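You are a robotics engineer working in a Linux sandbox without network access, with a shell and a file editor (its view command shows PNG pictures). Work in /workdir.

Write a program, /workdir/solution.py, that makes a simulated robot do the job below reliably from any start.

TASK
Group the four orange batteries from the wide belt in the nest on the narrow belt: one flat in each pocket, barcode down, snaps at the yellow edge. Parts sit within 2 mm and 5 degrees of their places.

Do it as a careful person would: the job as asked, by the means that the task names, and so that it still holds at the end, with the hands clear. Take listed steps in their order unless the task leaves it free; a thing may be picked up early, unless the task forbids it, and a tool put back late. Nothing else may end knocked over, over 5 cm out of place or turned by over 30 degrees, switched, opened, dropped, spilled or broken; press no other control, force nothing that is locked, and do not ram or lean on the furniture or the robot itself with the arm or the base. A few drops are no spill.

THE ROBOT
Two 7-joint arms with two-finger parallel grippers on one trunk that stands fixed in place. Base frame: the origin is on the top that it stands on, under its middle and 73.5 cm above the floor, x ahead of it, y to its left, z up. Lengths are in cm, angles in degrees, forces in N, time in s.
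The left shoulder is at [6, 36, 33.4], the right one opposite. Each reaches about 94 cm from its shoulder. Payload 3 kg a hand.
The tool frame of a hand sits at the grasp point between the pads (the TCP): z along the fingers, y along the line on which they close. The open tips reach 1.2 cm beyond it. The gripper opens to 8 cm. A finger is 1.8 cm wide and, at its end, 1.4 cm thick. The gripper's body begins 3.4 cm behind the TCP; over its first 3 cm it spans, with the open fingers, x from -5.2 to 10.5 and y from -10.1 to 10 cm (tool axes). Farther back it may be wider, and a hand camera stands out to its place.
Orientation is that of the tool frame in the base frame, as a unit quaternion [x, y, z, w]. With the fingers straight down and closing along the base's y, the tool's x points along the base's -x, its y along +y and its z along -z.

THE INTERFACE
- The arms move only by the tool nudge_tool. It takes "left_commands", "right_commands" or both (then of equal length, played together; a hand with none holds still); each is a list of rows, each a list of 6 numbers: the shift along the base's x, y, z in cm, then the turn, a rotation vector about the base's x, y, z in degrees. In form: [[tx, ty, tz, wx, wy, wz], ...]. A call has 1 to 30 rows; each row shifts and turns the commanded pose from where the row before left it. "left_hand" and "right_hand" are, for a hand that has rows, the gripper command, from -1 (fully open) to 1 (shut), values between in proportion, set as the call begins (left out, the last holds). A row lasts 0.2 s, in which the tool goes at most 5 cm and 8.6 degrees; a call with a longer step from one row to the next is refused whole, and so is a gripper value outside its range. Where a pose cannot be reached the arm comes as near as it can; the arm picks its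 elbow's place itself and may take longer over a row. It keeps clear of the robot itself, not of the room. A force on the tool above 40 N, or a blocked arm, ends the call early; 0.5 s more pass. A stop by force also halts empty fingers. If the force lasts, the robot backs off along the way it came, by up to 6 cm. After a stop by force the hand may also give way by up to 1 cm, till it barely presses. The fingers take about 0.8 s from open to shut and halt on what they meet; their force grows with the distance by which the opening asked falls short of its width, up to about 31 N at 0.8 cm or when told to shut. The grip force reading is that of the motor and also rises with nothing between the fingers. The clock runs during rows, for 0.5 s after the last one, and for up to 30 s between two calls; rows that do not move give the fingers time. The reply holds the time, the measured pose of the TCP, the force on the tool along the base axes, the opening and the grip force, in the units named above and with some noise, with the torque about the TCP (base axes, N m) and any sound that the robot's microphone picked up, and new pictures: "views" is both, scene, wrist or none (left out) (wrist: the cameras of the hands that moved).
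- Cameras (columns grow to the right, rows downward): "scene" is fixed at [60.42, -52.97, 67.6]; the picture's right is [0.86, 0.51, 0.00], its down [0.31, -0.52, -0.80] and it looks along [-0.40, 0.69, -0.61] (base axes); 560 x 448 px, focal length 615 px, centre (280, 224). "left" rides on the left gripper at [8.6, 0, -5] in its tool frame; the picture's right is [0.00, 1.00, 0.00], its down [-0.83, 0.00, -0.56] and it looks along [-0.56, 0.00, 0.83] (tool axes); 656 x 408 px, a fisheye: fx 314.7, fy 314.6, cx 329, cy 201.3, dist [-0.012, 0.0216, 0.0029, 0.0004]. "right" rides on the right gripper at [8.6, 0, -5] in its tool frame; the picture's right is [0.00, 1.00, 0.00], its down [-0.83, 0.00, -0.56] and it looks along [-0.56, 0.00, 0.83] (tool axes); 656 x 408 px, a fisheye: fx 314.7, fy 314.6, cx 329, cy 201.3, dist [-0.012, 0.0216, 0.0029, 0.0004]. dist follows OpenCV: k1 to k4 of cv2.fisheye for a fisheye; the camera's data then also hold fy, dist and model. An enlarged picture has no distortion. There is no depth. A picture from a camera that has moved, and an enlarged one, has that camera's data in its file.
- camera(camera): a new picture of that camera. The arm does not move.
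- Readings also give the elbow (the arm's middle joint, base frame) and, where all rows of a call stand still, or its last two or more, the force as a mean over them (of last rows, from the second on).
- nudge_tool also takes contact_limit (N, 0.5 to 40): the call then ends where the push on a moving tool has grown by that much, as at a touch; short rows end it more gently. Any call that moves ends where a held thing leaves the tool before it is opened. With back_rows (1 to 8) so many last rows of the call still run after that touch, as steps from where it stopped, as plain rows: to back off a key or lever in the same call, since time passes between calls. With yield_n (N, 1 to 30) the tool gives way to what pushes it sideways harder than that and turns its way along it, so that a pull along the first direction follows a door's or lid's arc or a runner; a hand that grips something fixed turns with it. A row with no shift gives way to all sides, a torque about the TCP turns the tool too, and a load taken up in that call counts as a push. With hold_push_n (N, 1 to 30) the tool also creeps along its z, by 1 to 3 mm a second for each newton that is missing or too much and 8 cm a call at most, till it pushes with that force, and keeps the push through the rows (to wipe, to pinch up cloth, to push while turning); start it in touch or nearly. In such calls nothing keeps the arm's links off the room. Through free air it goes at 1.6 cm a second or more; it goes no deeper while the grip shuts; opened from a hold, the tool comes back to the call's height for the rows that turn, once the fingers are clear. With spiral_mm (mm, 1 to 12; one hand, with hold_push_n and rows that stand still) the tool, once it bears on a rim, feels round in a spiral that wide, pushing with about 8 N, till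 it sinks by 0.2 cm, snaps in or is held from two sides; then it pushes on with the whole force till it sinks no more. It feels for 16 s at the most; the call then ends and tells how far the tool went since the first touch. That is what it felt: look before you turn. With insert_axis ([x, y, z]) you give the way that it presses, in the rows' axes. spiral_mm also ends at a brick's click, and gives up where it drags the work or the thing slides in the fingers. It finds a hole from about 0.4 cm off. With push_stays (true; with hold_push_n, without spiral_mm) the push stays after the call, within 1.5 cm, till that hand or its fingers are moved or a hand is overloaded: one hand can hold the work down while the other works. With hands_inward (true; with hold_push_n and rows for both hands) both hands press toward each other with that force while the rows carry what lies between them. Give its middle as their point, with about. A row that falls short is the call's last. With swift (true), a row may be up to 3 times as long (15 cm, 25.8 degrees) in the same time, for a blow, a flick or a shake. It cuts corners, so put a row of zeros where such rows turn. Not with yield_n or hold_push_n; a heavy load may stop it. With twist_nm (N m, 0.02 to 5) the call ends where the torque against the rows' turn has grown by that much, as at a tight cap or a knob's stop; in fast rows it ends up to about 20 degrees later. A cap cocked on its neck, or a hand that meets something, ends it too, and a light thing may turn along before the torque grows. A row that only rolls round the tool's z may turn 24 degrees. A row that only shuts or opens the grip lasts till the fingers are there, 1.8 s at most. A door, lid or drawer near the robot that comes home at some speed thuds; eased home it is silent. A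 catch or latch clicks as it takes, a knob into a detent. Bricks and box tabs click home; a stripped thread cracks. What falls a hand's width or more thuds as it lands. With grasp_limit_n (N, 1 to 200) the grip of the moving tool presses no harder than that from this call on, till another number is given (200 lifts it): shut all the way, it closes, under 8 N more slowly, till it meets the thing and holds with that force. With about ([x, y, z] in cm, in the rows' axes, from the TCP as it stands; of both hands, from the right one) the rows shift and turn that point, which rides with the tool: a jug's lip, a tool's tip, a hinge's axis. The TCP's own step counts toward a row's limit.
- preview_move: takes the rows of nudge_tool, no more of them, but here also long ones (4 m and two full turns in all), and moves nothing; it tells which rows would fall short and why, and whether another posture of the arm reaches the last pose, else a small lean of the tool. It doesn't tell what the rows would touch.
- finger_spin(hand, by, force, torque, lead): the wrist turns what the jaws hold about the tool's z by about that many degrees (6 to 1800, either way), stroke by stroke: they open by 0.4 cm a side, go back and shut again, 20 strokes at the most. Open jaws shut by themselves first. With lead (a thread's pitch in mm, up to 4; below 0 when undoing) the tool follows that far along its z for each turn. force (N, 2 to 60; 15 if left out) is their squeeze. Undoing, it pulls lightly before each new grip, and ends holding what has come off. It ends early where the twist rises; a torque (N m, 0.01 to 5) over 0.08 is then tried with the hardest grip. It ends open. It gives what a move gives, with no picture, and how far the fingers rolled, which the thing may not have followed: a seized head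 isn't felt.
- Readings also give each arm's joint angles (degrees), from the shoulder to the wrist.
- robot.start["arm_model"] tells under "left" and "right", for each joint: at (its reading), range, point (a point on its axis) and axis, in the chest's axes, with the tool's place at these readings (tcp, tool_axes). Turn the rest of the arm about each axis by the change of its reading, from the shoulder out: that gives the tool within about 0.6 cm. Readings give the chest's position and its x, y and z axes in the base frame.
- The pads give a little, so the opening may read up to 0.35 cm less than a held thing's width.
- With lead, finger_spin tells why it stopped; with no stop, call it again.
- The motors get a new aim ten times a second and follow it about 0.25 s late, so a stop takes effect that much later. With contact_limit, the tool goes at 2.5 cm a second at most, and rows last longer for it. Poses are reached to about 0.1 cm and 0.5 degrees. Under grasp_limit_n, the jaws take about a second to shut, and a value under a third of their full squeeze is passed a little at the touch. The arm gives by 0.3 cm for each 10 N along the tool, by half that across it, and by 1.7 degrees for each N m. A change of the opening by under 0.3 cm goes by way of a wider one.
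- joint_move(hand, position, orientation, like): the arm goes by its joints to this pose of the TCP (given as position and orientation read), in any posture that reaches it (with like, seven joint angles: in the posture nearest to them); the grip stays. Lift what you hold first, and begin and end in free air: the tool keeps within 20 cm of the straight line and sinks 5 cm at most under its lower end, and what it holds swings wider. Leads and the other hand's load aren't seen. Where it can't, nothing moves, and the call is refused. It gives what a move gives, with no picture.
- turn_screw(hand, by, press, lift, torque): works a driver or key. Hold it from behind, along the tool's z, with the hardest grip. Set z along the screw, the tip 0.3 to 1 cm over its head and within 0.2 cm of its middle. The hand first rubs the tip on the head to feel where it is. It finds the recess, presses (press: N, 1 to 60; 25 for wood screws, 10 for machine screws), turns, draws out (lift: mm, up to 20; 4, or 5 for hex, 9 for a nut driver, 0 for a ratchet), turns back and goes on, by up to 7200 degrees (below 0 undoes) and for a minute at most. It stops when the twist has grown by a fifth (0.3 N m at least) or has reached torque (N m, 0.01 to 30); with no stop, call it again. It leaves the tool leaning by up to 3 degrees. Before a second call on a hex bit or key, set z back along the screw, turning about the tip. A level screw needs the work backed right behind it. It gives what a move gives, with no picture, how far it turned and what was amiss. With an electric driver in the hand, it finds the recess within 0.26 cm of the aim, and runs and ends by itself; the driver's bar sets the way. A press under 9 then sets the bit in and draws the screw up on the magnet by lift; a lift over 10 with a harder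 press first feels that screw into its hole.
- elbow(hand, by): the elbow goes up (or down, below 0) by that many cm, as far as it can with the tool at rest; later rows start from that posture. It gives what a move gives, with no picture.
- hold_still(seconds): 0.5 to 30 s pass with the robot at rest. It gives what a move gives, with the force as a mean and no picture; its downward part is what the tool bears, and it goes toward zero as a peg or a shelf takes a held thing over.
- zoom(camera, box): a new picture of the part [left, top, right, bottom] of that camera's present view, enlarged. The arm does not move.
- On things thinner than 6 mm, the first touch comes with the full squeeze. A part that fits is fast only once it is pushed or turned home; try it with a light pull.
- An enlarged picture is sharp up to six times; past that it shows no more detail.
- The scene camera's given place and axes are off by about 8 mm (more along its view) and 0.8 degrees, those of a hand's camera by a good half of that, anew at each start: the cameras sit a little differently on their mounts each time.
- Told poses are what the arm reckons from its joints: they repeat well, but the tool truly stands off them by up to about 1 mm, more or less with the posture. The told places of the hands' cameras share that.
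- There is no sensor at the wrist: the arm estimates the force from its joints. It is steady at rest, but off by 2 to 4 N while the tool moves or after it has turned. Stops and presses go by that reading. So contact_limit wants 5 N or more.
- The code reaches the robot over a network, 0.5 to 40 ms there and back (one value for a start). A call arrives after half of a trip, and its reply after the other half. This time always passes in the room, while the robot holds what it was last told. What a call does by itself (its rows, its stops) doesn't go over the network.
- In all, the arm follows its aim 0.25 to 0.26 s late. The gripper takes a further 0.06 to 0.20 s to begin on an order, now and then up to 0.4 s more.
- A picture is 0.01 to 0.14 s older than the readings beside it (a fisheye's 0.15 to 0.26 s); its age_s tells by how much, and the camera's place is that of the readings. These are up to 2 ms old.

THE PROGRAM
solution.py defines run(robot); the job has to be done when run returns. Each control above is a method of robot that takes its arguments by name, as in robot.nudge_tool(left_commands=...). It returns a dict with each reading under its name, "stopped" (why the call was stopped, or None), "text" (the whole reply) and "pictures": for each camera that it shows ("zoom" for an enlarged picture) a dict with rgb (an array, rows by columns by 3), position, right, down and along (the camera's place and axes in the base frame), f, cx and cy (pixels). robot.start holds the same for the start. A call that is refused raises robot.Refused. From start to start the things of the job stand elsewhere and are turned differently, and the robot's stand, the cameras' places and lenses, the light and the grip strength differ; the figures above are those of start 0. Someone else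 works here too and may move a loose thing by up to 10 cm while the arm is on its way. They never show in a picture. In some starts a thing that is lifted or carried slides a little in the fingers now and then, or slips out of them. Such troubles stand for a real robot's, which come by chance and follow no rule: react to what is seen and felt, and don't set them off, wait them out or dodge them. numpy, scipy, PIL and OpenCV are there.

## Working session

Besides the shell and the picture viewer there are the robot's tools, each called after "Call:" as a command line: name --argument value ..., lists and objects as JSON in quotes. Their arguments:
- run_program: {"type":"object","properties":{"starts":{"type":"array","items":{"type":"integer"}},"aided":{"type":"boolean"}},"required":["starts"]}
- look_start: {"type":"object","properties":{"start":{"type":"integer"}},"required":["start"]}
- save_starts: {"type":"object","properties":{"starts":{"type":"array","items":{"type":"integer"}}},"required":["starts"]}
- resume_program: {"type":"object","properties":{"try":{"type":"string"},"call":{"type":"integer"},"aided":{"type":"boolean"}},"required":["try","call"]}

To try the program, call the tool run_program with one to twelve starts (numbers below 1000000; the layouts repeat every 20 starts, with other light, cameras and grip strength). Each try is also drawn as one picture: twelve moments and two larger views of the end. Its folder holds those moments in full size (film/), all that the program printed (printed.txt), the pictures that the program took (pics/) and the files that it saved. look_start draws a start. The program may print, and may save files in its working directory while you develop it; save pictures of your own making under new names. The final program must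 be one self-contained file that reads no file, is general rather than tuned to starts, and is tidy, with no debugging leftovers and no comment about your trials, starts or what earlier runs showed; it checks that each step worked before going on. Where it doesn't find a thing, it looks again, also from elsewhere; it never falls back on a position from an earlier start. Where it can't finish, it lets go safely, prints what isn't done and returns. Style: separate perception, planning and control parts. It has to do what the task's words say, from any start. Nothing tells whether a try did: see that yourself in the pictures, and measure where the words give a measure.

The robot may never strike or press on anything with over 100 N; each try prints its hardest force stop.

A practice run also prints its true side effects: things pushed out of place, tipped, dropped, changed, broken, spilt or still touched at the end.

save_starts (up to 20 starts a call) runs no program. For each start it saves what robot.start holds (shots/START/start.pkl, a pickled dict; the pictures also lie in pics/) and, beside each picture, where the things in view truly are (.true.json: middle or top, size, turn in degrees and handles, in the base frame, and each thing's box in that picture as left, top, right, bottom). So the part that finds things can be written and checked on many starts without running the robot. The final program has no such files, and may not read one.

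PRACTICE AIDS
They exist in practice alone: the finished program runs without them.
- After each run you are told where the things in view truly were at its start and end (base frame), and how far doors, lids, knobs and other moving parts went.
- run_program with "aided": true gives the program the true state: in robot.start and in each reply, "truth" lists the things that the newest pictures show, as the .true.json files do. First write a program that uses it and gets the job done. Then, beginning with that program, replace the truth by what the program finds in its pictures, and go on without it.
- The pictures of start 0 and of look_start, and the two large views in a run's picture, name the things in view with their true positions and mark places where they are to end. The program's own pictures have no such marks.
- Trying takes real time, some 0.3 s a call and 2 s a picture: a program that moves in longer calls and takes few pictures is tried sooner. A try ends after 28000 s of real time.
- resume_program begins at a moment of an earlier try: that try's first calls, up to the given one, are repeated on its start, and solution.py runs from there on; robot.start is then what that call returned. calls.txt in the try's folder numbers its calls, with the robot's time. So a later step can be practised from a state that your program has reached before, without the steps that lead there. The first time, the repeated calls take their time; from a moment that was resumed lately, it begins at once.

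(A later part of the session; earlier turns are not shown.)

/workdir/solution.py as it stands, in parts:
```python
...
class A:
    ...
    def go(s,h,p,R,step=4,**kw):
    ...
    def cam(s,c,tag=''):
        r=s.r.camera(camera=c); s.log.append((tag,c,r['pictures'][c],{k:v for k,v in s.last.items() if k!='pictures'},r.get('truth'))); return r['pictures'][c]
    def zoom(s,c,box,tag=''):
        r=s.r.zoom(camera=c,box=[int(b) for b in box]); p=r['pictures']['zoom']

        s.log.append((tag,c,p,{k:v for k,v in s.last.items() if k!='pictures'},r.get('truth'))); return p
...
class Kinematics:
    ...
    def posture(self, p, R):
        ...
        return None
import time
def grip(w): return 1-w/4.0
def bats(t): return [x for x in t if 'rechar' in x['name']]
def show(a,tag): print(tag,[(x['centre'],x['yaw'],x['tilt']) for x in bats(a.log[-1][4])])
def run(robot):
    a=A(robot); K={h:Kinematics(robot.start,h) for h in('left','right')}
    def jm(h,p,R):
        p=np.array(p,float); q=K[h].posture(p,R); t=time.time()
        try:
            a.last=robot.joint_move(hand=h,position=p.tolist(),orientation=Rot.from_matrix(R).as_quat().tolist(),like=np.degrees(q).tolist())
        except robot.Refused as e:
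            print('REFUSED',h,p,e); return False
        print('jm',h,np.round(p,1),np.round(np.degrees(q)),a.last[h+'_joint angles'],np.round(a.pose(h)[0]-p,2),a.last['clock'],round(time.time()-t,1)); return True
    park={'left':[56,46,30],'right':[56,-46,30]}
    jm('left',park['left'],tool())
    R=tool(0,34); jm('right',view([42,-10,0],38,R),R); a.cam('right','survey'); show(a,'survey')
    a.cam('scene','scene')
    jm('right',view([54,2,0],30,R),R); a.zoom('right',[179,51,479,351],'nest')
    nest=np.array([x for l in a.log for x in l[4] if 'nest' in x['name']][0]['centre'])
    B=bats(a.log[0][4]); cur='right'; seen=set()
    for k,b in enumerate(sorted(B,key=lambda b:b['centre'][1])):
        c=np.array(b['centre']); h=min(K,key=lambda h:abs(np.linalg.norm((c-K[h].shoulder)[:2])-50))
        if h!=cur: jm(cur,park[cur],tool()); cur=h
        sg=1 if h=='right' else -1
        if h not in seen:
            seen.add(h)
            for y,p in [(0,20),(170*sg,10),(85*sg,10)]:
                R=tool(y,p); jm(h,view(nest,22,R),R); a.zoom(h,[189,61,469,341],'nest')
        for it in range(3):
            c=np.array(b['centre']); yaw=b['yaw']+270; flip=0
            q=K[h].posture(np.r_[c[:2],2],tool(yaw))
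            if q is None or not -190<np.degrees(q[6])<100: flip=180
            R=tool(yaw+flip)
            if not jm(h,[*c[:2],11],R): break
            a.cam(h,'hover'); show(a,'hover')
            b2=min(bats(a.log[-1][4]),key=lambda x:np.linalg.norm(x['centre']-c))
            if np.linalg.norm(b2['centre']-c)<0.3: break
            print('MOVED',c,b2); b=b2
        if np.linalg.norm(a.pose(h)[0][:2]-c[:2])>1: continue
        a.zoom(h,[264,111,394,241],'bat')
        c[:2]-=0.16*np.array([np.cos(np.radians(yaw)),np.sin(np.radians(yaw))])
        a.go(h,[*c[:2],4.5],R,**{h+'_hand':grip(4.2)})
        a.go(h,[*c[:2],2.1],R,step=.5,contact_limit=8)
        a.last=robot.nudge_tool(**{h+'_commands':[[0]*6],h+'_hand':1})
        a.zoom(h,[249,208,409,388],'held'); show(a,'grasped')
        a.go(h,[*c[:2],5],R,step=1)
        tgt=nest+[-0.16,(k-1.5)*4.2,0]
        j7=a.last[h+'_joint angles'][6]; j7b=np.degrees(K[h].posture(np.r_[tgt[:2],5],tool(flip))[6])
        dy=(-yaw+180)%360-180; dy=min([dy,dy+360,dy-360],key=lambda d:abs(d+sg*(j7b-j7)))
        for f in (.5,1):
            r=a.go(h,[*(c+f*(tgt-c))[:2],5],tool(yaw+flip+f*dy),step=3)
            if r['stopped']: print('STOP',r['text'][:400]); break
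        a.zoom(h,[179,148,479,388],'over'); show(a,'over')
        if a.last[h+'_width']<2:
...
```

View /workdir/pics/held0.png

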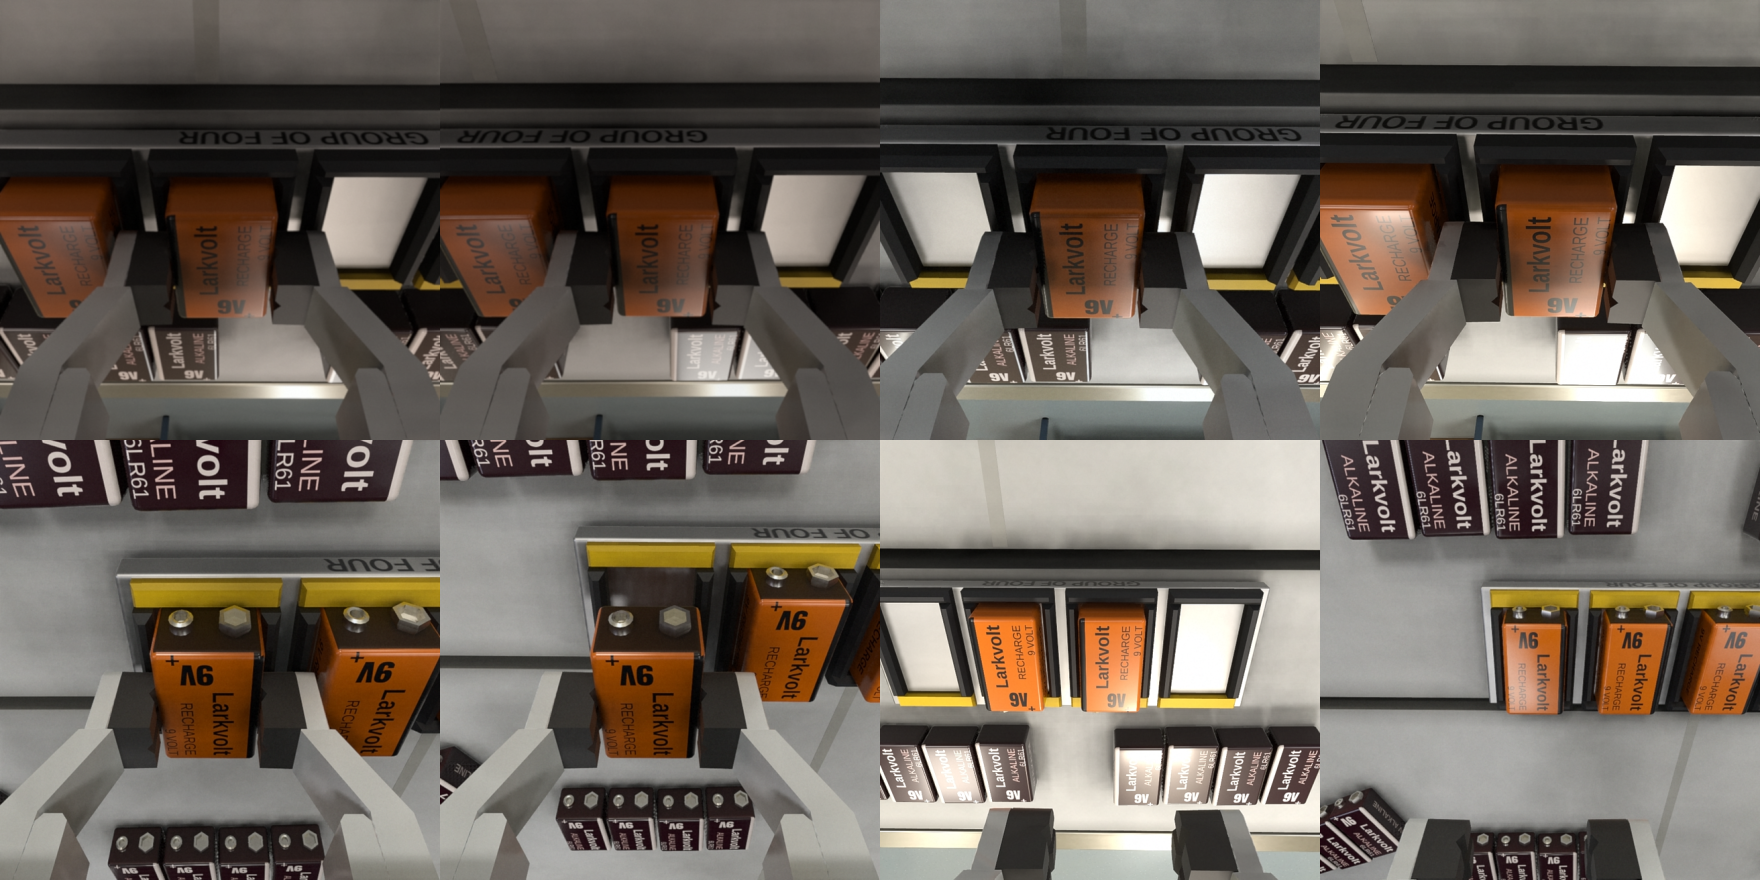

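```bash
cd /workdir; python3 - <<'EOF'
s=open('solution.py').read()
s=s.replace("import time\n","import time,builtins\n_f=open('mylog.txt','w')\ndef print(*a): builtins.print(*a,file=_f,flush=True)\n")
s=s.replace("""            a.cam(h,'hover'); show(a,'hover')
""","""            a.zoom(h,[264,111,394,241],'bat')
            a.go(h,[*c[:2],4.5],R,**{h+'_hand':grip(4.2)})
            a.cam(h,'hover'); show(a,'hover')
""")
s=s.replace("""        a.zoom(h,[264,111,394,241],'bat')
        c[:2]-=""","""        c[:2]-=""")
s=s.replace("B=bats(a.log[0][4]);","B=list({tuple(x['centre']):x for l in a.log for x in bats(l[4])}.values());")
s=s.replace("""p=np.array(p,float); q=K[h].posture(p,R); t=time.time()
""","""p=np.array(p,float); q=K[h].posture(p,R); t=time.time()
        if q is None: print('REFUSED noik',h,p); return False
""")
s=s.replace("def run(robot):\n","def run(robot):\n    global _f; _f=open('mylog.txt','w')\n")
s=s.replace("a.go(h,[*c[:2],5],R,step=1)","a.go(h,[*c[:2],5],R,step=1); a.zoom(h,[249,208,409,388],'held'); show(a,'lifted')")
open('solution.py','w').write(s)
EOF
cp solution.py dev/baseline.py
```

```text
(no output)
```

Call:
run_program --starts '[3,4,5,6,7,8,12,13,15,16,18,19]' --aided true

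```text
start 3: the program ran to its end; ended at 91 s after 74 calls; force stops 0; side effects: none; picture: runs/007_start3/film.png
truly, at the start (base frame, cm): rechargeable battery middle [33.1, -10.3, 0.9], turned -120.0 degrees; rechargeable battery middle [34.0, 28.0, 0.9], turned -111.0 degrees; rechargeable battery middle [33.9, 20.2, 0.9], turned -58.0 degrees; rechargeable battery middle [25.7, 26.1, 0.9], turned 84.0 degrees; block battery middle [66.3, 0.4, 0.9], turned 90.0 degrees; block battery middle [66.3, 3.2, 0.9], turned 91.0 degrees; block battery middle [66.1, -2.4, 0.9], turned 90.0 degrees; block battery middle [66.2, 6.0, 0.9], turned 90.0 degrees; block battery middle [66.5, -9.6, 0.9], turned 90.0 degrees; grouping nest middle [58.8, 9.5, 0.9], turned 90.0 degrees; block battery middle [66.4, 13.2, 0.9], turned 91.0 degrees; block battery middle [66.4, -12.4, 0.9], turned 90.0 degrees; block battery middle [66.2, 16.0, 0.9], turned 91.0 degrees; block battery middle [66.5, -15.2, 0.9], turned 90.0 degrees; block battery middle [66.3, 18.8, 0.9], turned 92.0 degrees; block battery middle [66.2, -18.0, 0.9], turned 89.0 degrees
truly, at the end (base frame, cm): rechargeable battery middle [49.5, -2.0, 0.9], turned 14.0 degrees; rechargeable battery middle [58.8, 15.9, 2.0], turned 90.0 degrees; rechargeable battery middle [58.9, 7.4, 2.0], turned 90.0 degrees; rechargeable battery middle [25.7, 26.1, 0.9], turned 84.0 degrees; grouping nest middle [58.8, 9.5, 0.9], turned 90.0 degrees; block battery middle [66.2, 16.0, 0.9], turned 91.0 degrees; block battery middle [66.4, 13.2, 0.9], turned 91.0 degrees; block battery middle [66.3, 18.8, 0.9], turned 92.0 degrees; block battery middle [66.2, 21.6, 0.9], turned 91.0 degrees;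 block battery middle [66.2, 6.0, 0.9], turned 90.0 degrees; block battery middle [66.3, 3.2, 0.9], turned 91.0 degrees; block battery middle [66.4, 28.5, 0.9], turned 91.0 degrees; block battery middle [46.2, 26.4, 0.9], turned 114.0 degrees; block battery middle [42.2, 17.0, 0.9], turned 93.0 degrees; block battery middle [42.2, 14.2, 0.9], turned 93.0 degrees; block battery middle [42.4, 11.4, 0.9], turned 94.0 degrees

start 4: the program ran to its end; ended at 102 s after 96 calls; force stops 0; side effects: none; picture: runs/007_start4/film.png
truly, at the start (base frame, cm): rechargeable battery middle [28.3, -18.9, 0.9], turned -47.0 degrees; rechargeable battery middle [26.1, 17.6, 0.9], turned -5.0 degrees; rechargeable battery middle [34.3, -5.6, 0.9], turned -173.0 degrees; rechargeable battery middle [25.3, -0.9, 0.9], turned 77.0 degrees; block battery middle [61.2, -28.0, 0.9], turned 89.0 degrees; block battery middle [61.5, -25.2, 0.9], turned 90.0 degrees; block battery middle [61.4, -22.4, 0.9], turned 90.0 degrees; block battery middle [61.3, 21.3, 0.9], turned 91.0 degrees; block battery middle [61.5, -19.6, 0.9], turned 90.0 degrees; block battery middle [61.2, 24.1, 0.9], turned 91.0 degrees; block battery middle [61.4, 18.5, 0.9], turned 91.0 degrees; block battery middle [61.3, 26.9, 0.9], turned 90.0 degrees; block battery middle [61.2, 11.6, 0.9], turned 91.0 degrees; block battery middle [61.3, 8.8, 0.9], turned 92.0 degrees; block battery middle [61.0, 34.3, 0.9], turned 91.0 degrees; block battery middle [61.1, -12.4, 0.9], turned 90.0 degrees
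truly, at the end (base frame, cm): rechargeable battery middle [53.9, -6.9, 2.0], turned 90.0 degrees; rechargeable battery middle [53.9, 5.8, 2.0], turned 90.0 degrees; rechargeable battery middle [53.9, -2.7, 2.0], turned 90.0 degrees; rechargeable battery middle [53.8, 1.5, 2.0], turned 90.0 degrees; grouping nest middle [53.8, -0.6, 0.9], turned 90.0 degrees; block battery middle [61.2, 6.0, 0.9], turned 91.0 degrees; block battery middle [61.4, 3.2, 0.9], turned 91.0 degrees; block battery middle [61.3, 8.8, 0.9], turned 92.0 degrees; block battery middle [61.2, 11.6, 0.9], turned 91.0 degrees; block battery middle [61.2, -4.0, 0.9], turned 90.0 degrees; block battery middle [61.3, -6.8, 0.9], turned 91.0 degrees; block battery middle [61.4, 18.5, 0.9], turned 91.0 degrees; block battery middle [41.2, 16.4, 0.9], turned 114.0 degrees; block battery middle [37.2, 7.0, 0.9], turned 93.0 degrees; block battery middle [37.2, 4.2, 0.9], turned 93.0 degrees; block battery middle [37.4, 1.4, 0.9], turned 94.0 degrees

start 5: the program ran to its end; ended at 97 s after 88 calls; force stops 0; side effects: none; picture: runs/007_start5/film.png
truly, at the start (base frame, cm): rechargeable battery middle [31.9, -30.4, 0.9], turned 18.0 degrees; rechargeable battery middle [37.0, -19.7, 0.9], turned -77.0 degrees; rechargeable battery middle [39.9, -10.7, 0.9], turned -161.0 degrees; rechargeable battery middle [38.7, 21.4, 0.9], turned 163.0 degrees; block battery middle [49.9, 8.9, 0.9], turned 113.0 degrees; block battery middle [51.2, 6.4, 0.9], turned 114.0 degrees; block battery middle [48.9, 11.5, 0.9], turned 115.0 degrees; block battery middle [47.7, 14.0, 0.9], turned 114.0 degrees; block battery middle [44.8, -41.1, 0.9], turned 90.0 degrees; block battery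 middle [44.7, -38.3, 0.9], turned 90.0 degrees; block battery middle [44.8, -43.9, 0.9], turned 90.0 degrees; block battery middle [44.7, -46.7, 0.9], turned 90.0 degrees; block battery middle [47.0, -31.3, 0.9], turned 84.0 degrees; block battery middle [47.1, -0.2, 0.9], turned 93.0 degrees; block battery middle [49.5, 23.1, 0.9], turned 35.0 degrees; block battery middle [47.3, -28.6, 0.9], turned 85.0 degrees
truly, at the end (base frame, cm): rechargeable battery middle [63.9, -16.9, 2.0], turned 90.0 degrees; rechargeable battery middle [63.9, -12.8, 2.0], turned 90.0 degrees; rechargeable battery middle [63.9, -8.6, 2.0], turned 90.0 degrees; rechargeable battery middle [63.9, -4.3, 2.0], turned 90.0 degrees; grouping nest middle [63.9, -10.6, 0.9], turned 90.0 degrees; block battery middle [71.2, -4.0, 0.9], turned 91.0 degrees; block battery middle [71.4, -6.8, 0.9], turned 91.0 degrees; block battery middle [71.3, -1.2, 0.9], turned 92.0 degrees; block battery middle [71.2, 1.6, 0.9], turned 91.0 degrees; block battery middle [71.2, -14.0, 0.9], turned 90.0 degrees; block battery middle [71.3, -16.8, 0.9], turned 91.0 degrees; block battery middle [71.4, 8.5, 0.9], turned 91.0 degrees; block battery middle [51.2, 6.4, 0.9], turned 114.0 degrees; block battery middle [47.2, -3.0, 0.9], turned 93.0 degrees; block battery middle [47.2, -5.8, 0.9], turned 93.0 degrees; block battery middle [47.4, -8.6, 0.9], turned 94.0 degrees

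start 6: the program ran to its end; ended at 110 s after 104 calls; force stops 0; side effects: none; picture: runs/007_start6/film.png
truly, at the start (base frame, cm): rechargeable battery middle [39.7, 5.3, 0.9], turned 163.0 degrees; rechargeable battery middle [37.4, -14.5, 0.9], turned -67.0 degrees; rechargeable battery middle [41.2, -3.2, 0.9], turned 10.0 degrees; rechargeable battery middle [36.2, 23.4, 0.9], turned 69.0 degrees; block battery middle [71.2, -23.0, 0.9], turned 89.0 degrees; block battery middle [51.2, 21.4, 0.9], turned 114.0 degrees; block battery middle [71.5, -20.2, 0.9], turned 90.0 degrees; block battery middle [49.9, 23.8, 0.9], turned 113.0 degrees; block battery middle [48.9, 26.5, 0.9], turned 115.0 degrees; block battery middle [71.4, -17.4, 0.9], turned 90.0 degrees; block battery middle [47.1, 14.8, 0.9], turned 93.0 degrees; block battery middle [47.7, 29.0, 0.9], turned 114.0 degrees; block battery middle [47.2, 12.0, 0.9], turned 93.0 degrees; block battery middle [71.5, -14.6, 0.9], turned 90.0 degrees; block battery middle [47.2, 9.2, 0.9], turned 93.0 degrees; block battery middle [44.8, -28.9, 0.9], turned 90.0 degrees
truly, at the end (base frame, cm): rechargeable battery middle [63.8, 6.5, 2.0], turned 90.0 degrees; rechargeable battery middle [63.8, -1.9, 2.0], turned 90.0 degrees; rechargeable battery middle [63.8, 2.3, 2.0], turned 90.0 degrees; rechargeable battery middle [63.9, 10.8, 2.0], turned 90.0 degrees; grouping nest middle [63.8, 4.5, 0.9], turned 90.0 degrees; block battery middle [71.2, 11.0, 0.9], turned 91.0 degrees; block battery middle [71.4, 8.2, 0.9], turned 91.0 degrees; block battery middle [71.3, 13.8, 0.9], turned 92.0 degrees; block battery middle [71.2, 16.6, 0.9], turned 91.0 degrees; block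 battery middle [71.2, 1.0, 0.9], turned 90.0 degrees; block battery middle [71.3, -1.8, 0.9], turned 91.0 degrees; block battery middle [71.4, 23.5, 0.9], turned 91.0 degrees; block battery middle [51.2, 21.4, 0.9], turned 114.0 degrees; block battery middle [47.2, 12.0, 0.9], turned 93.0 degrees; block battery middle [47.2, 9.2, 0.9], turned 93.0 degrees; block battery middle [47.4, 6.4, 0.9], turned 94.0 degrees

start 7: the program ran to its end; ended at 106 s after 96 calls; force stops 0; side effects: none; picture: runs/007_start7/film.png
truly, at the start (base frame, cm): rechargeable battery middle [40.3, -2.3, 0.9], turned 130.0 degrees; rechargeable battery middle [34.4, -24.3, 0.9], turned 100.0 degrees; rechargeable battery middle [36.3, 22.7, 0.9], turned -16.0 degrees; rechargeable battery middle [33.6, 9.9, 0.9], turned 44.0 degrees; block battery middle [49.5, 38.1, 0.9], turned 35.0 degrees; block battery middle [47.7, 29.0, 0.9], turned 114.0 degrees; block battery middle [48.9, 26.5, 0.9], turned 115.0 degrees; block battery middle [49.9, 23.8, 0.9], turned 113.0 degrees; block battery middle [71.3, 31.9, 0.9], turned 90.0 degrees; block battery middle [71.2, 29.1, 0.9], turned 91.0 degrees; block battery middle [71.4, -17.4, 0.9], turned 90.0 degrees; block battery middle [71.0, 39.3, 0.9], turned 91.0 degrees; block battery middle [71.5, -20.2, 0.9], turned 90.0 degrees; block battery middle [51.2, 21.4, 0.9], turned 114.0 degrees; block battery middle [71.5, -14.6, 0.9], turned 90.0 degrees; block battery middle [71.2, -23.0, 0.9], turned 89.0 degrees
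truly, at the end (base frame, cm): rechargeable battery middle [63.8, 2.3, 2.0], turned 90.0 degrees; rechargeable battery middle [63.8, -1.9, 2.0], turned 90.0 degrees; rechargeable battery middle [63.8, 10.8, 2.0], turned 90.0 degrees; rechargeable battery middle [63.8, 6.5, 2.0], turned 90.0 degrees; grouping nest middle [63.8, 4.5, 0.9], turned 90.0 degrees; block battery middle [71.2, 11.0, 0.9], turned 91.0 degrees; block battery middle [71.4, 8.2, 0.9], turned 91.0 degrees; block battery middle [71.3, 13.8, 0.9], turned 92.0 degrees; block battery middle [71.2, 16.6, 0.9], turned 91.0 degrees; block battery middle [71.2, 1.0, 0.9], turned 90.0 degrees; block battery middle [71.3, -1.8, 0.9], turned 91.0 degrees; block battery middle [71.4, 23.5, 0.9], turned 91.0 degrees; block battery middle [51.2, 21.4, 0.9], turned 114.0 degrees; block battery middle [47.2, 12.0, 0.9], turned 93.0 degrees; block battery middle [47.2, 9.2, 0.9], turned 93.0 degrees; block battery middle [47.4, 6.4, 0.9], turned 94.0 degrees

start 8: the program ran to its end; ended at 110 s after 105 calls; force stops 0; side effects: none; picture: runs/007_start8/film.png
truly, at the start (base frame, cm): rechargeable battery middle [38.1, -15.5, 0.9], turned 16.0 degrees; rechargeable battery middle [37.9, 8.7, 0.9], turned 65.0 degrees; rechargeable battery middle [32.1, -4.2, 0.9], turned 134.0 degrees; rechargeable battery middle [39.4, 24.6, 0.9], turned 73.0 degrees; block battery middle [47.7, 29.0, 0.9], turned 114.0 degrees; block battery middle [48.9, 26.5, 0.9], turned 115.0 degrees; block battery middle [49.5, 38.1, 0.9], turned 35.0 degrees; block battery middle [49.9, 23.8, 0.9], turned 113.0 degrees; block battery middle [51.2, 21.4, 0.9], turned 114.0 degrees; block battery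 middle [47.0, -16.4, 0.9], turned 84.0 degrees; block battery middle [47.3, -13.6, 0.9], turned 85.0 degrees; block battery middle [47.5, -10.8, 0.9], turned 84.0 degrees; block battery middle [47.9, -8.0, 0.9], turned 84.0 degrees; block battery middle [50.0, 45.4, 0.9], turned 72.0 degrees; block battery middle [71.4, -17.4, 0.9], turned 90.0 degrees; block battery middle [71.5, -14.6, 0.9], turned 90.0 degrees
truly, at the end (base frame, cm): rechargeable battery middle [63.9, -1.9, 2.0], turned 90.0 degrees; rechargeable battery middle [63.8, 6.5, 2.0], turned 90.0 degrees; rechargeable battery middle [63.8, 2.3, 2.0], turned 90.0 degrees; rechargeable battery middle [63.9, 10.8, 2.0], turned 90.0 degrees; grouping nest middle [63.8, 4.5, 0.9], turned 90.0 degrees; block battery middle [71.2, 11.0, 0.9], turned 91.0 degrees; block battery middle [71.4, 8.2, 0.9], turned 91.0 degrees; block battery middle [71.3, 13.8, 0.9], turned 92.0 degrees; block battery middle [71.2, 16.6, 0.9], turned 91.0 degrees; block battery middle [71.2, 1.0, 0.9], turned 90.0 degrees; block battery middle [71.3, -1.8, 0.9], turned 91.0 degrees; block battery middle [71.4, 23.5, 0.9], turned 91.0 degrees; block battery middle [51.2, 21.4, 0.9], turned 114.0 degrees; block battery middle [47.2, 12.0, 0.9], turned 93.0 degrees; block battery middle [47.2, 9.2, 0.9], turned 93.0 degrees; block battery middle [47.4, 6.4, 0.9], turned 94.0 degrees

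start 12: the program ran to its end; ended at 109 s after 96 calls; force stops 0; side effects: none; picture: runs/007_start12/film.png
truly, at the start (base frame, cm): rechargeable battery middle [21.9, -11.7, 0.9], turned 20.0 degrees; rechargeable battery middle [20.0, 0.0, 0.9], turned -89.0 degrees; rechargeable battery middle [25.6, 12.2, 0.9], turned 25.0 degrees; rechargeable battery middle [21.1, 22.3, 0.9], turned -91.0 degrees; block battery middle [56.1, -7.4, 0.9], turned 90.0 degrees; block battery middle [56.3, -4.6, 0.9], turned 90.0 degrees; block battery middle [56.3, -1.8, 0.9], turned 91.0 degrees; block battery middle [56.2, 1.0, 0.9], turned 90.0 degrees; block battery middle [56.5, -14.6, 0.9], turned 90.0 degrees; block battery middle [56.4, -17.4, 0.9], turned 90.0 degrees; block battery middle [56.5, -20.2, 0.9], turned 90.0 degrees; block battery middle [56.4, 8.2, 0.9], turned 91.0 degrees; block battery middle [56.2, -23.0, 0.9], turned 89.0 degrees; grouping nest middle [48.8, 4.5, 0.9], turned 90.0 degrees; block battery middle [56.2, 11.0, 0.9], turned 91.0 degrees; block battery middle [56.3, 13.8, 0.9], turned 92.0 degrees
truly, at the end (base frame, cm): rechargeable battery middle [48.8, -1.9, 2.0], turned 90.0 degrees; rechargeable battery middle [48.8, 2.3, 2.0], turned 90.0 degrees; rechargeable battery middle [48.8, 6.5, 2.0], turned 90.0 degrees; rechargeable battery middle [48.8, 10.8, 2.0], turned 90.0 degrees; grouping nest middle [48.8, 4.4, 0.9], turned 90.0 degrees; block battery middle [56.2, 11.0, 0.9], turned 91.0 degrees; block battery middle [56.4, 8.2, 0.9], turned 91.0 degrees; block battery middle [56.3, 13.8, 0.9], turned 92.0 degrees; block battery middle [56.2, 16.6, 0.9], turned 91.0 degrees; block battery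 middle [56.2, 1.0, 0.9], turned 90.0 degrees; block battery middle [56.3, -1.8, 0.9], turned 91.0 degrees; block battery middle [56.4, 23.5, 0.9], turned 91.0 degrees; block battery middle [36.2, 21.4, 0.9], turned 114.0 degrees; block battery middle [32.2, 12.0, 0.9], turned 93.0 degrees; block battery middle [32.2, 9.2, 0.9], turned 93.0 degrees; block battery middle [32.4, 6.4, 0.9], turned 94.0 degrees

start 13: the program ran to its end; ended at 67 s after 60 calls; force stops 0; side effects: none; picture: runs/007_start13/film.png
truly, at the start (base frame, cm): rechargeable battery middle [21.5, -12.8, 0.9], turned 113.0 degrees; rechargeable battery middle [14.3, 20.8, 0.9], turned 83.0 degrees; rechargeable battery middle [21.2, -1.3, 0.9], turned 175.0 degrees; rechargeable battery middle [20.6, 29.1, 0.9], turned 32.0 degrees; block battery middle [56.1, -2.4, 0.9], turned 90.0 degrees; block battery middle [56.3, 0.4, 0.9], turned 90.0 degrees; block battery middle [56.3, 3.2, 0.9], turned 91.0 degrees; block battery middle [56.2, 6.0, 0.9], turned 90.0 degrees; block battery middle [56.5, -9.6, 0.9], turned 90.0 degrees; block battery middle [56.4, -12.4, 0.9], turned 90.0 degrees; grouping nest middle [48.8, 9.5, 0.9], turned 90.0 degrees; block battery middle [56.5, -15.2, 0.9], turned 90.0 degrees; block battery middle [56.4, 13.2, 0.9], turned 91.0 degrees; block battery middle [56.2, -18.0, 0.9], turned 89.0 degrees; block battery middle [56.2, 16.0, 0.9], turned 91.0 degrees; block battery middle [56.3, 18.8, 0.9], turned 92.0 degrees
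truly, at the end (base frame, cm): rechargeable battery middle [48.9, 3.1, 2.0], turned 90.0 degrees; rechargeable battery middle [14.3, 20.8, 0.9], turned 83.0 degrees; rechargeable battery middle [48.8, 7.4, 2.0], turned 90.0 degrees; rechargeable battery middle [20.6, 29.1, 0.9], turned 32.0 degrees; grouping nest middle [48.8, 9.5, 0.9], turned 90.0 degrees; block battery middle [56.2, 6.0, 0.9], turned 90.0 degrees; block battery middle [56.3, 3.2, 0.9], turned 91.0 degrees; block battery middle [56.4, 13.2, 0.9], turned 91.0 degrees; block battery middle [56.3, 0.4, 0.9], turned 90.0 degrees; block battery middle [56.2, 16.0, 0.9], turned 91.0 degrees; block battery middle [56.1, -2.4, 0.9], turned 90.0 degrees; block battery middle [56.3, 18.8, 0.9], turned 92.0 degrees; block battery middle [56.2, 21.6, 0.9], turned 91.0 degrees; block battery middle [32.4, 11.4, 0.9], turned 94.0 degrees; block battery middle [32.2, 14.2, 0.9], turned 93.0 degrees; block battery middle [32.2, 17.0, 0.9], turned 93.0 degrees

start 15: the program ran to its end; ended at 84 s after 84 calls; force stops 0; side effects: none; picture: runs/007_start15/film.png
truly, at the start (base frame, cm): rechargeable battery middle [37.2, -17.1, 0.9], turned 87.0 degrees; rechargeable battery middle [41.6, 8.5, 0.9], turned -179.0 degrees; rechargeable battery middle [37.4, 40.1, 0.9], turned 29.0 degrees; rechargeable battery middle [40.4, 25.5, 0.9], turned -41.0 degrees; block battery middle [49.5, 43.1, 0.9], turned 35.0 degrees; block battery middle [47.7, 34.0, 0.9], turned 114.0 degrees; block battery middle [48.9, 31.5, 0.9], turned 115.0 degrees; block battery middle [49.9, 28.8, 0.9], turned 113.0 degrees; block battery middle [51.2, 26.4, 0.9], turned 114.0 degrees; block battery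 middle [50.0, 50.4, 0.9], turned 72.0 degrees; block battery middle [71.3, 36.9, 0.9], turned 90.0 degrees; block battery middle [71.2, 34.1, 0.9], turned 91.0 degrees; block battery middle [47.0, -11.4, 0.9], turned 84.0 degrees; block battery middle [47.3, -8.6, 0.9], turned 85.0 degrees; block battery middle [71.0, 44.3, 0.9], turned 91.0 degrees; block battery middle [71.3, 31.3, 0.9], turned 91.0 degrees
truly, at the end (base frame, cm): rechargeable battery middle [63.9, 3.0, 2.0], turned 90.0 degrees; rechargeable battery middle [63.9, 7.2, 2.0], turned 90.0 degrees; rechargeable battery middle [37.6, 40.0, 0.9], turned 29.0 degrees; rechargeable battery middle [63.9, 11.5, 2.0], turned 90.0 degrees; block battery middle [47.7, 34.0, 0.9], turned 114.0 degrees; block battery middle [49.5, 43.1, 0.9], turned 35.0 degrees; block battery middle [48.9, 31.5, 0.9], turned 115.0 degrees; block battery middle [50.0, 50.4, 0.9], turned 72.0 degrees; block battery middle [49.9, 28.8, 0.9], turned 113.0 degrees; block battery middle [51.2, 26.4, 0.9], turned 114.0 degrees; block battery middle [50.8, 55.3, 0.9], turned 80.0 degrees; block battery middle [47.1, 19.8, 0.9], turned 93.0 degrees; block battery middle [46.5, 61.7, 0.9], turned 125.0 degrees; block battery middle [47.2, 17.0, 0.9], turned 93.0 degrees; block battery middle [47.2, 14.2, 0.9], turned 93.0 degrees; block battery middle [48.2, 65.7, 0.9], turned 40.0 degrees

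start 16: the program ran to its end; ended at 55 s after 62 calls; force stops 0; side effects: none; picture: runs/007_start16/film.png
truly, at the start (base frame, cm): rechargeable battery middle [21.9, 15.6, 0.9], turned 0.0 degrees; rechargeable battery middle [29.1, 11.9, 0.9], turned 118.0 degrees; rechargeable battery middle [30.4, 4.5, 0.9], turned 153.0 degrees; rechargeable battery middle [25.0, 33.5, 0.9], turned -12.0 degrees; block battery middle [39.5, 43.1, 0.9], turned 35.0 degrees; block battery middle [40.0, 50.4, 0.9], turned 72.0 degrees; block battery middle [40.8, 55.3, 0.9], turned 80.0 degrees; block battery middle [37.7, 34.0, 0.9], turned 114.0 degrees; block battery middle [61.1, -2.4, 0.9], turned 90.0 degrees; block battery middle [61.3, 0.4, 0.9], turned 90.0 degrees; block battery middle [61.3, 3.2, 0.9], turned 91.0 degrees; block battery middle [38.9, 31.5, 0.9], turned 115.0 degrees; block battery middle [61.5, -9.6, 0.9], turned 90.0 degrees; block battery middle [61.2, 6.0, 0.9], turned 90.0 degrees; block battery middle [61.4, -12.4, 0.9], turned 90.0 degrees; block battery middle [39.9, 28.9, 0.9], turned 113.0 degrees
truly, at the end (base frame, cm): rechargeable battery middle [31.4, 14.3, 0.9], turned 27.0 degrees; rechargeable battery middle [53.8, 7.4, 2.0], turned 90.0 degrees; rechargeable battery middle [42.3, 3.9, 0.9], turned 120.0 degrees; rechargeable battery middle [25.0, 33.5, 0.9], turned -12.0 degrees; block battery middle [37.2, 14.2, 0.9], turned 93.0 degrees; block battery middle [37.4, 11.4, 0.9], turned 94.0 degrees; block battery middle [37.2, 17.0, 0.9], turned 93.0 degrees; block battery middle [37.1, 19.8, 0.9], turned 93.0 degrees; block battery middle [41.2, 26.4, 0.9], turned 114.0 degrees; block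 battery middle [39.9, 28.9, 0.9], turned 113.0 degrees; grouping nest middle [53.8, 9.5, 0.9], turned 90.0 degrees; block battery middle [37.9, -3.0, 0.9], turned 84.0 degrees; block battery middle [38.9, 31.5, 0.9], turned 115.0 degrees; block battery middle [37.5, -5.8, 0.9], turned 84.0 degrees; block battery middle [37.7, 34.0, 0.9], turned 114.0 degrees; block battery middle [37.3, -8.6, 0.9], turned 85.0 degrees

start 18: the program ran to its end; ended at 107 s after 96 calls; force stops 0; side effects: none; picture: runs/007_start18/film.png
truly, at the start (base frame, cm): rechargeable battery middle [20.1, -17.8, 0.9], turned 56.0 degrees; rechargeable battery middle [23.5, -7.7, 0.9], turned -35.0 degrees; rechargeable battery middle [23.5, 12.7, 0.9], turned -47.0 degrees; rechargeable battery middle [18.4, 22.7, 0.9], turned 40.0 degrees; block battery middle [56.1, -17.4, 0.9], turned 90.0 degrees; block battery middle [56.3, -14.6, 0.9], turned 90.0 degrees; block battery middle [56.5, -24.6, 0.9], turned 90.0 degrees; block battery middle [56.3, -11.8, 0.9], turned 91.0 degrees; block battery middle [56.4, -27.4, 0.9], turned 90.0 degrees; block battery middle [56.2, -9.0, 0.9], turned 90.0 degrees; block battery middle [56.5, -30.2, 0.9], turned 90.0 degrees; block battery middle [56.2, -33.0, 0.9], turned 89.0 degrees; block battery middle [56.1, 32.1, 0.9], turned 90.0 degrees; block battery middle [56.1, 34.9, 0.9], turned 92.0 degrees; block battery middle [56.0, 29.3, 0.9], turned 91.0 degrees; block battery middle [56.0, 37.7, 0.9], turned 91.0 degrees
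truly, at the end (base frame, cm): rechargeable battery middle [48.8, -11.9, 2.0], turned 90.0 degrees; rechargeable battery middle [48.8, -7.7, 2.0], turned 90.0 degrees; rechargeable battery middle [48.9, -3.5, 2.0], turned 90.0 degrees; rechargeable battery middle [48.8, 0.8, 2.0], turned 90.0 degrees; grouping nest middle [48.8, -5.5, 0.9], turned 90.0 degrees; block battery middle [56.2, 1.0, 0.9], turned 91.0 degrees; block battery middle [56.4, -1.8, 0.9], turned 91.0 degrees; block battery middle [56.3, 3.8, 0.9], turned 92.0 degrees; block battery middle [56.2, 6.6, 0.9], turned 91.0 degrees; block battery middle [56.2, -9.0, 0.9], turned 90.0 degrees; block battery middle [56.3, -11.8, 0.9], turned 91.0 degrees; block battery middle [56.4, 13.5, 0.9], turned 91.0 degrees; block battery middle [36.2, 11.4, 0.9], turned 114.0 degrees; block battery middle [32.2, 2.0, 0.9], turned 93.0 degrees; block battery middle [32.2, -0.8, 0.9], turned 93.0 degrees; block battery middle [32.4, -3.6, 0.9], turned 94.0 degrees

start 19: the program ran to its end; ended at 88 s after 78 calls; force stops 0; side effects: none; picture: runs/007_start19/film.png
truly, at the start (base frame, cm): rechargeable battery middle [27.6, -34.7, 0.9], turned -132.0 degrees; rechargeable battery middle [31.0, -17.9, 0.9], turned 29.0 degrees; rechargeable battery middle [35.0, -1.9, 0.9], turned -75.0 degrees; rechargeable battery middle [29.6, 12.9, 0.9], turned -133.0 degrees; block battery middle [39.8, -36.1, 0.9], turned 90.0 degrees; block battery middle [39.8, -38.9, 0.9], turned 90.0 degrees; block battery middle [39.7, -33.3, 0.9], turned 90.0 degrees; block battery middle [39.7, -41.7, 0.9], turned 90.0 degrees; block battery middle [42.0, -26.3, 0.9], turned 84.0 degrees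; block battery middle [42.3, -23.6, 0.9], turned 85.0 degrees; block battery middle [66.2, 6.6, 0.9], turned 91.0 degrees; block battery middle [66.3, 3.8, 0.9], turned 92.0 degrees; block battery middle [46.2, 11.4, 0.9], turned 114.0 degrees; block battery middle [66.2, 1.0, 0.9], turned 91.0 degrees; block battery middle [42.5, -20.8, 0.9], turned 84.0 degrees; grouping nest middle [58.8, -5.5, 0.9], turned 90.0 degrees
truly, at the end (base frame, cm): rechargeable battery middle [27.6, -34.7, 0.9], turned -132.0 degrees; rechargeable battery middle [58.9, -7.7, 2.0], turned 90.0 degrees; rechargeable battery middle [58.9, -3.5, 2.0], turned 90.0 degrees; rechargeable battery middle [58.9, 0.7, 2.0], turned 90.0 degrees; grouping nest middle [58.8, -5.6, 0.9], turned 90.0 degrees; block battery middle [66.2, 1.0, 0.9], turned 91.0 degrees; block battery middle [66.4, -1.8, 0.9], turned 91.0 degrees; block battery middle [66.3, 3.8, 0.9], turned 92.0 degrees; block battery middle [66.2, 6.6, 0.9], turned 91.0 degrees; block battery middle [66.2, -9.0, 0.9], turned 90.0 degrees; block battery middle [66.3, -11.8, 0.9], turned 91.0 degrees; block battery middle [66.4, 13.5, 0.9], turned 91.0 degrees; block battery middle [46.2, 11.4, 0.9], turned 114.0 degrees; block battery middle [42.2, 2.0, 0.9], turned 93.0 degrees; block battery middle [42.2, -0.8, 0.9], turned 93.0 degrees; block battery middle [42.4, -3.6, 0.9], turned 94.0 degrees
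```

```bash
cd /workdir/runs; grep -E "^(REF|STOP|MOVED|LOST)" 007_start*/mylog.txt | sed 's/007_start//;s/\/mylog.txt//' | cut -c1-230;  grep -h "stopped in" 007_start*/mylog.txt | grep -v "as much as was asked" | cut -c1-300; cd ../dev; python3 - <<'EOF'
import pickle,glob,numpy as np
from scipy.spatial.transform import Rotation as Rot
for f in sorted(glob.glob('../runs/007*/log.pkl')):
    L=pickle.load(open(f,'rb')); out=[]
    for tag,h,p,st,tr in L:
        if tag in('held','over','in') and st[h+'_width']>2:
            P=np.array(st[h+'_position']);R=Rot.from_quat(st[h+'_orientation']).as_matrix()
            b=min([x for x in tr if 'rech' in x['name']],key=lambda x:np.linalg.norm(x['centre']-P))
            d=R.T@(b['centre']-P)
            if abs(abs(d[0])-.16)>.15 or abs(d[2]-1.2)>.17 or b['tilt']>1: out.append((tag,np.round(d,2).tolist(),b['tilt'],st[h+'_width']))
    print(f[12:19],out)
EOF
```

```text
13:REFUSED right [14.3 20.8 11. ] it found no way there; nothing moved
13:REFUSED right [20.6 29.1 11. ] it found no way there; nothing moved
15:STOP clock: 82.7
15:LOST
16:STOP clock: 24.4
16:LOST
16:STOP clock: 53.7
16:LOST
16:REFUSED right [25.  33.5 11. ] it found no way there; nothing moved
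19:REFUSED left [ 27.6 -34.7  11. ] it found no way there; nothing moved
3:STOP clock: 32.5
3:LOST
3:REFUSED right [25.7 26.1 11. ] it found no way there; nothing moved
5:REFUSED noik left [ 64.74824913 -10.5         14.51049285]
6:MOVED [ 37.4 -14.5   0.9] {'name': 'rechargeable battery', 'centre': [35.9, -8.0, 0.9], 'size': [2.6, 4.8, 1.7], 'yaw': -69.0, 'tilt': 0, 'foot_top_z': [0.0, 1.7]}
6:MOVED [35.9 -8.   0.9] {'name': 'rechargeable battery', 'centre': [35.7, -6.7, 0.9], 'size': [2.6, 4.8, 1.7], 'yaw': -68.0, 'tilt': 0, 'foot_top_z': [0.0, 1.7]}
8:MOVED [32.1 -4.2  0.9] {'name': 'rechargeable battery', 'centre': [36.6, -6.7, 0.9], 'size': [2.6, 4.8, 1.7], 'yaw': 138.0, 'tilt': 0, 'foot_top_z': [0.0, 1.7]}
8:MOVED [36.6 -6.7  0.9] {'name': 'rechargeable battery', 'centre': [40.6, -8.6, 0.9], 'size': [2.6, 4.8, 1.7], 'yaw': 138.0, 'tilt': 0, 'foot_top_z': [0.0, 1.7]}
go left [50.48 28.02  5.  ] err [-13.15  12.11  -0.02] [-3.000e-02 -1.100e-01 -3.052e+01] stopped in row 2 (left hand): the held thing left the tool; the commanded pose is now the measured one [-2.7, 0.5, 0.1] 0.0 [-44.7, 10.2, 25.3, 166.2, -43.4, 6.1, -37.5]
go right [53.64  3.2   5.  ] err [0.12 0.05 0.01] [-0.8   0.   -0.34] stopped in row 4 (right hand): the held thing left the tool; the commanded pose is now the measured one [-0.6, -0.7, -2.8] 0.0 [51.6, 37.7, -12.1, 110.3, 12.3, 33.7, 32.0]
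go right [53.64 11.6   5.  ] err [-15.87   2.05   0.04] [  0.24  -0.   -44.92] stopped in row 1 (right hand): the held thing left the tool; the commanded pose is now the measured one [0.2, -1.2, 0.3] 0.0 [48.2, 33.7, 8.7, 117.6, -9.8, 29.2, -71.0]
go left [58.64  3.2   5.  ] err [-5.16 -2.78  0.01] [  0.     0.12 -41.84] stopped in row 10 (left hand): the held thing left the tool; the commanded pose is now the measured one [0.3, -3.0, -2.1] 0.0 [69.3, 39.9, -31.9, 114.7, 35.7, 35.5, -28.3]
start12 []
start13 []
start15 [('held', [0.17, 0.05, 1.45], 0, 2.48), ('over', [0.29, -0.02, 1.62], 1, 2.48), ('in', [0.31, -0.03, 1.64], 0, 2.48), ('over', [-0.2, -0.03, 1.52], 0, 2.48), ('in', [-0.21, 0.02, 1.47], 0, 2.48)]
start16 []
start18 []
start19 [('over', [-0.22, -0.05, 1.38], 0, 2.55)]
start3/ [('over', [-0.17, -0.04, 1.42], 0, 2.55), ('in', [-0.21, 0.02, 1.41], 0, 2.55), ('over', [-0.16, -0.03, 1.49], 0, 2.55), ('in', [-0.11, 0.02, 1.41], 0, 2.55)]
start4/ [('held', [0.21, -0.0, 1.38], 0, 2.53), ('in', [0.31, -0.03, 1.18], 0, 2.53)]
start5/ []
start6/ []
start7/ []
start8/ []
```

```bash
cd /workdir/dev; python3 - <<'EOF'
import pickle,glob,numpy as np
from scipy.spatial.transform import Rotation as Rot
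for s in (3,15,16,19,5):
    L=pickle.load(open(f'../runs/007_start{s}/log.pkl','rb')); out=[]
    for tag,h,p,st,tr in L:
        if tag in('held','over','in'):
            P=np.array(st[h+'_position']);R=Rot.from_quat(st[h+'_orientation']).as_matrix()
            b=min([x for x in tr if 'rech' in x['name']],key=lambda x:np.linalg.norm(x['centre']-P))
            d=R.T@(b['centre']-P)
            out.append(f"{tag}:{h[0]} t{st['clock']} x{d[0]:.2f} z{d[2]:.2f} {b['tilt']} F{st[h+'_finger_force']}" if st[h+'_width']>2 else 'LOST')
    print(s,' | '.join(out))
EOF
cd ../runs; grep -B4 -A4 MOVED 007_start8/mylog.txt | cut -c1-150
```

```text
3 held:l t25.4 x-0.14 z1.21 0 F29.9 | held:l t26.6 x-0.13 z1.29 1 F29.4 | LOST | held:r t56.0 x-0.15 z1.17 0 F30.6 | held:r t57.1 x-0.13 z1.24 1 F30.3 | over:r t64.1 x-0.17 z1.42 0 F29.4 | in:r t67.5 x-0.21 z1.41 0 F30.0 | held:r t78.3 x-0.19 z1.18 0 F30.1 | held:r t79.5 x-0.15 z1.25 0 F30.4 | over:r t84.8 x-0.16 z1.49 0 F30.5 | in:r t88.2 x-0.11 z1.41 0 F30.2
15 held:l t25.5 x-0.21 z1.17 0 F45.1 | held:l t26.6 x-0.22 z1.26 1 F44.7 | over:l t30.1 x-0.15 z1.19 1 F45.3 | in:l t33.4 x-0.24 z1.18 0 F44.9 | held:l t43.5 x0.19 z1.24 0 F44.9 | held:l t44.6 x0.17 z1.45 0 F44.9 | over:l t48.2 x0.29 z1.62 1 F44.9 | in:l t50.9 x0.31 z1.64 0 F45.0 | held:l t60.8 x-0.10 z1.14 0 F45.0 | held:l t62.0 x-0.10 z1.15 1 F45.2 | over:l t66.6 x-0.20 z1.52 0 F45.4 | in:l t69.5 x-0.21 z1.47 0 F44.4 | held:l t80.8 x-0.20 z1.25 0 F44.5 | LOST | LOST
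16 held:r t20.2 x-0.15 z1.21 0 F36.2 | held:r t21.4 x-0.18 z1.19 1 F35.7 | LOST | held:r t32.9 x-0.16 z1.23 0 F36.0 | held:r t34.0 x-0.11 z1.28 0 F35.7 | over:r t37.1 x-0.16 z1.23 0 F35.7 | in:r t40.2 x-0.15 z1.22 0 F36.1 | held:r t49.9 x0.14 z1.12 0 F36.1 | held:r t51.1 x0.16 z1.15 0 F36.0 | LOST
19 held:l t25.0 x-0.16 z1.20 0 F40.7 | held:l t26.1 x-0.20 z1.19 0 F40.0 | over:l t29.2 x-0.16 z1.22 0 F39.7 | in:l t32.6 x-0.15 z1.21 0 F40.0 | held:l t43.9 x-0.27 z1.27 0 F40.4 | held:l t45.0 x-0.28 z1.26 1 F40.1 | over:l t50.5 x-0.20 z1.33 1 F40.2 | in:l t53.5 x-0.27 z1.30 0 F39.3 | held:r t76.5 x-0.13 z1.25 0 F39.4 | held:r t77.7 x-0.12 z1.22 0 F39.8 | over:r t82.5 x-0.22 z1.38 0 F40.5 | in:r t85.5 x-0.27 z1.36 0 F39.8
5 held:l t22.1 x-0.24 z1.24 0 F24.3 | held:l t23.3 x-0.17 z1.29 0 F24.4 | over:l t26.8 x-0.18 z1.29 0 F24.1 | in:l t30.2 x-0.19 z1.25 0 F23.5 | held:l t42.4 x-0.16 z1.25 0 F24.0 | held:l t43.5 x-0.15 z1.23 1 F24.3 | over:l t49.1 x-0.14 z1.31 0 F24.0 | in:l t52.5 x-0.16 z1.27 0 F24.0 | held:l t62.5 x0.12 z1.16 0 F24.3 | held:l t63.7 x0.11 z1.27 0 F23.7 | over:l t67.7 x0.13 z1.17 1 F24.0 | in:l t71.3 x0.17 z1.17 0 F23.6 | held:l t85.1 x-0.17 z1.14 0 F24.3 | held:l t86.2 x-0.19 z1.13 0 F24.1 | over:l t89.7 x-0.25 z1.19 0 F23.5 | in:l t93.5 x-0.27 z1.09 0 F23.5
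done [([63.9, -1.8, 2.0], 90.0, 0), ([37.9, 8.7, 0.9], 65.0, 0), ([32.1, -4.2, 0.9], 134.0, 0), ([39.4, 24.6, 0.9], 73.0, 0)]
jm left [32.1 -4.2 11. ] [ 57.  12.  -0. 142.  -0.  26. -79.] [53.6, 12.2, 3.2, 141.6, -1.1, 26.2, -78.2] [-0.03  0.04  0.01] 39.5 3.4
go left [32.1 -4.2  4.5] err [ 0.03 -0.07  0.07] [ 0.02 -0.36 -0.06] None [-0.8, 0.0, 3.8] 4.24 [54.3, 22.6, 2.2, 139.9, -3.8, 17.4, -76.1]
hover [([63.9, -1.8, 2.0], 90.0, 0), ([37.9, 8.7, 0.9], 65.0, 0), ([36.6, -6.7, 0.9], 138.0, 0), ([39.4, 24.6, 0.9], 73.0, 0)]
MOVED [32.1 -4.2  0.9] {'name': 'rechargeable battery', 'centre': [36.6, -6.7, 0.9], 'size': [2.6, 4.8, 1.7], 'yaw': 138.0, 'tilt': 0, 'foot_top_z': [
jm left [36.6 -6.7 11. ] [ 54.  18.  -0. 132.  -0.  30. -78.] [51.3, 17.9, 3.0, 132.3, -1.6, 30.0, -76.5] [-0.03 -0.02  0.02] 41.5 1.0
go left [36.6 -6.7  4.5] err [0.08 0.   0.01] [ 0.14 -0.31  0.01] None [-0.8, 0.4, 2.1] 4.24 [51.7, 27.2, 2.3, 130.9, -3.7, 21.8, -74.9]
hover [([63.9, -1.8, 2.0], 90.0, 0), ([37.9, 8.7, 0.9], 65.0, 0), ([40.6, -8.6, 0.9], 138.0, 0), ([39.4, 24.6, 0.9], 73.0, 0)]
MOVED [36.6 -6.7  0.9] {'name': 'rechargeable battery', 'centre': [40.6, -8.6, 0.9], 'size': [2.6, 4.8, 1.7], 'yaw': 138.0, 'tilt': 0, 'foot_top_z': [
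jm left [40.6 -8.6 11. ] [ 52.  23.  -0. 124.  -0.  33. -80.] [48.3, 22.7, 3.8, 124.3, -2.5, 33.3, -78.2] [0.01 0.05 0.05] 43.4 0.9
go left [40.6 -8.6  4.5] err [-0.01 -0.03 -0.05] [ 0.1   0.05 -0.1 ] None [-0.9, 0.4, 2.5] 4.24 [50.3, 31.4, 1.8, 122.7, -2.0, 26.0, -78.5]
hover [([63.9, -1.8, 2.0], 90.0, 0), ([37.9, 8.7, 0.9], 65.0, 0), ([40.6, -8.6, 0.9], 138.0, 0), ([39.4, 24.6, 0.9], 73.0, 0)]
go left [40.49 -8.72  4.5 ] err [-0.02 -0.01  0.03] [ 0.   0.  -0.1] None [-1.6, 0.6, 2.0] 4.24 [50.4, 31.3, 1.8, 122.7, -2.1, 26.1, -78.3]
```

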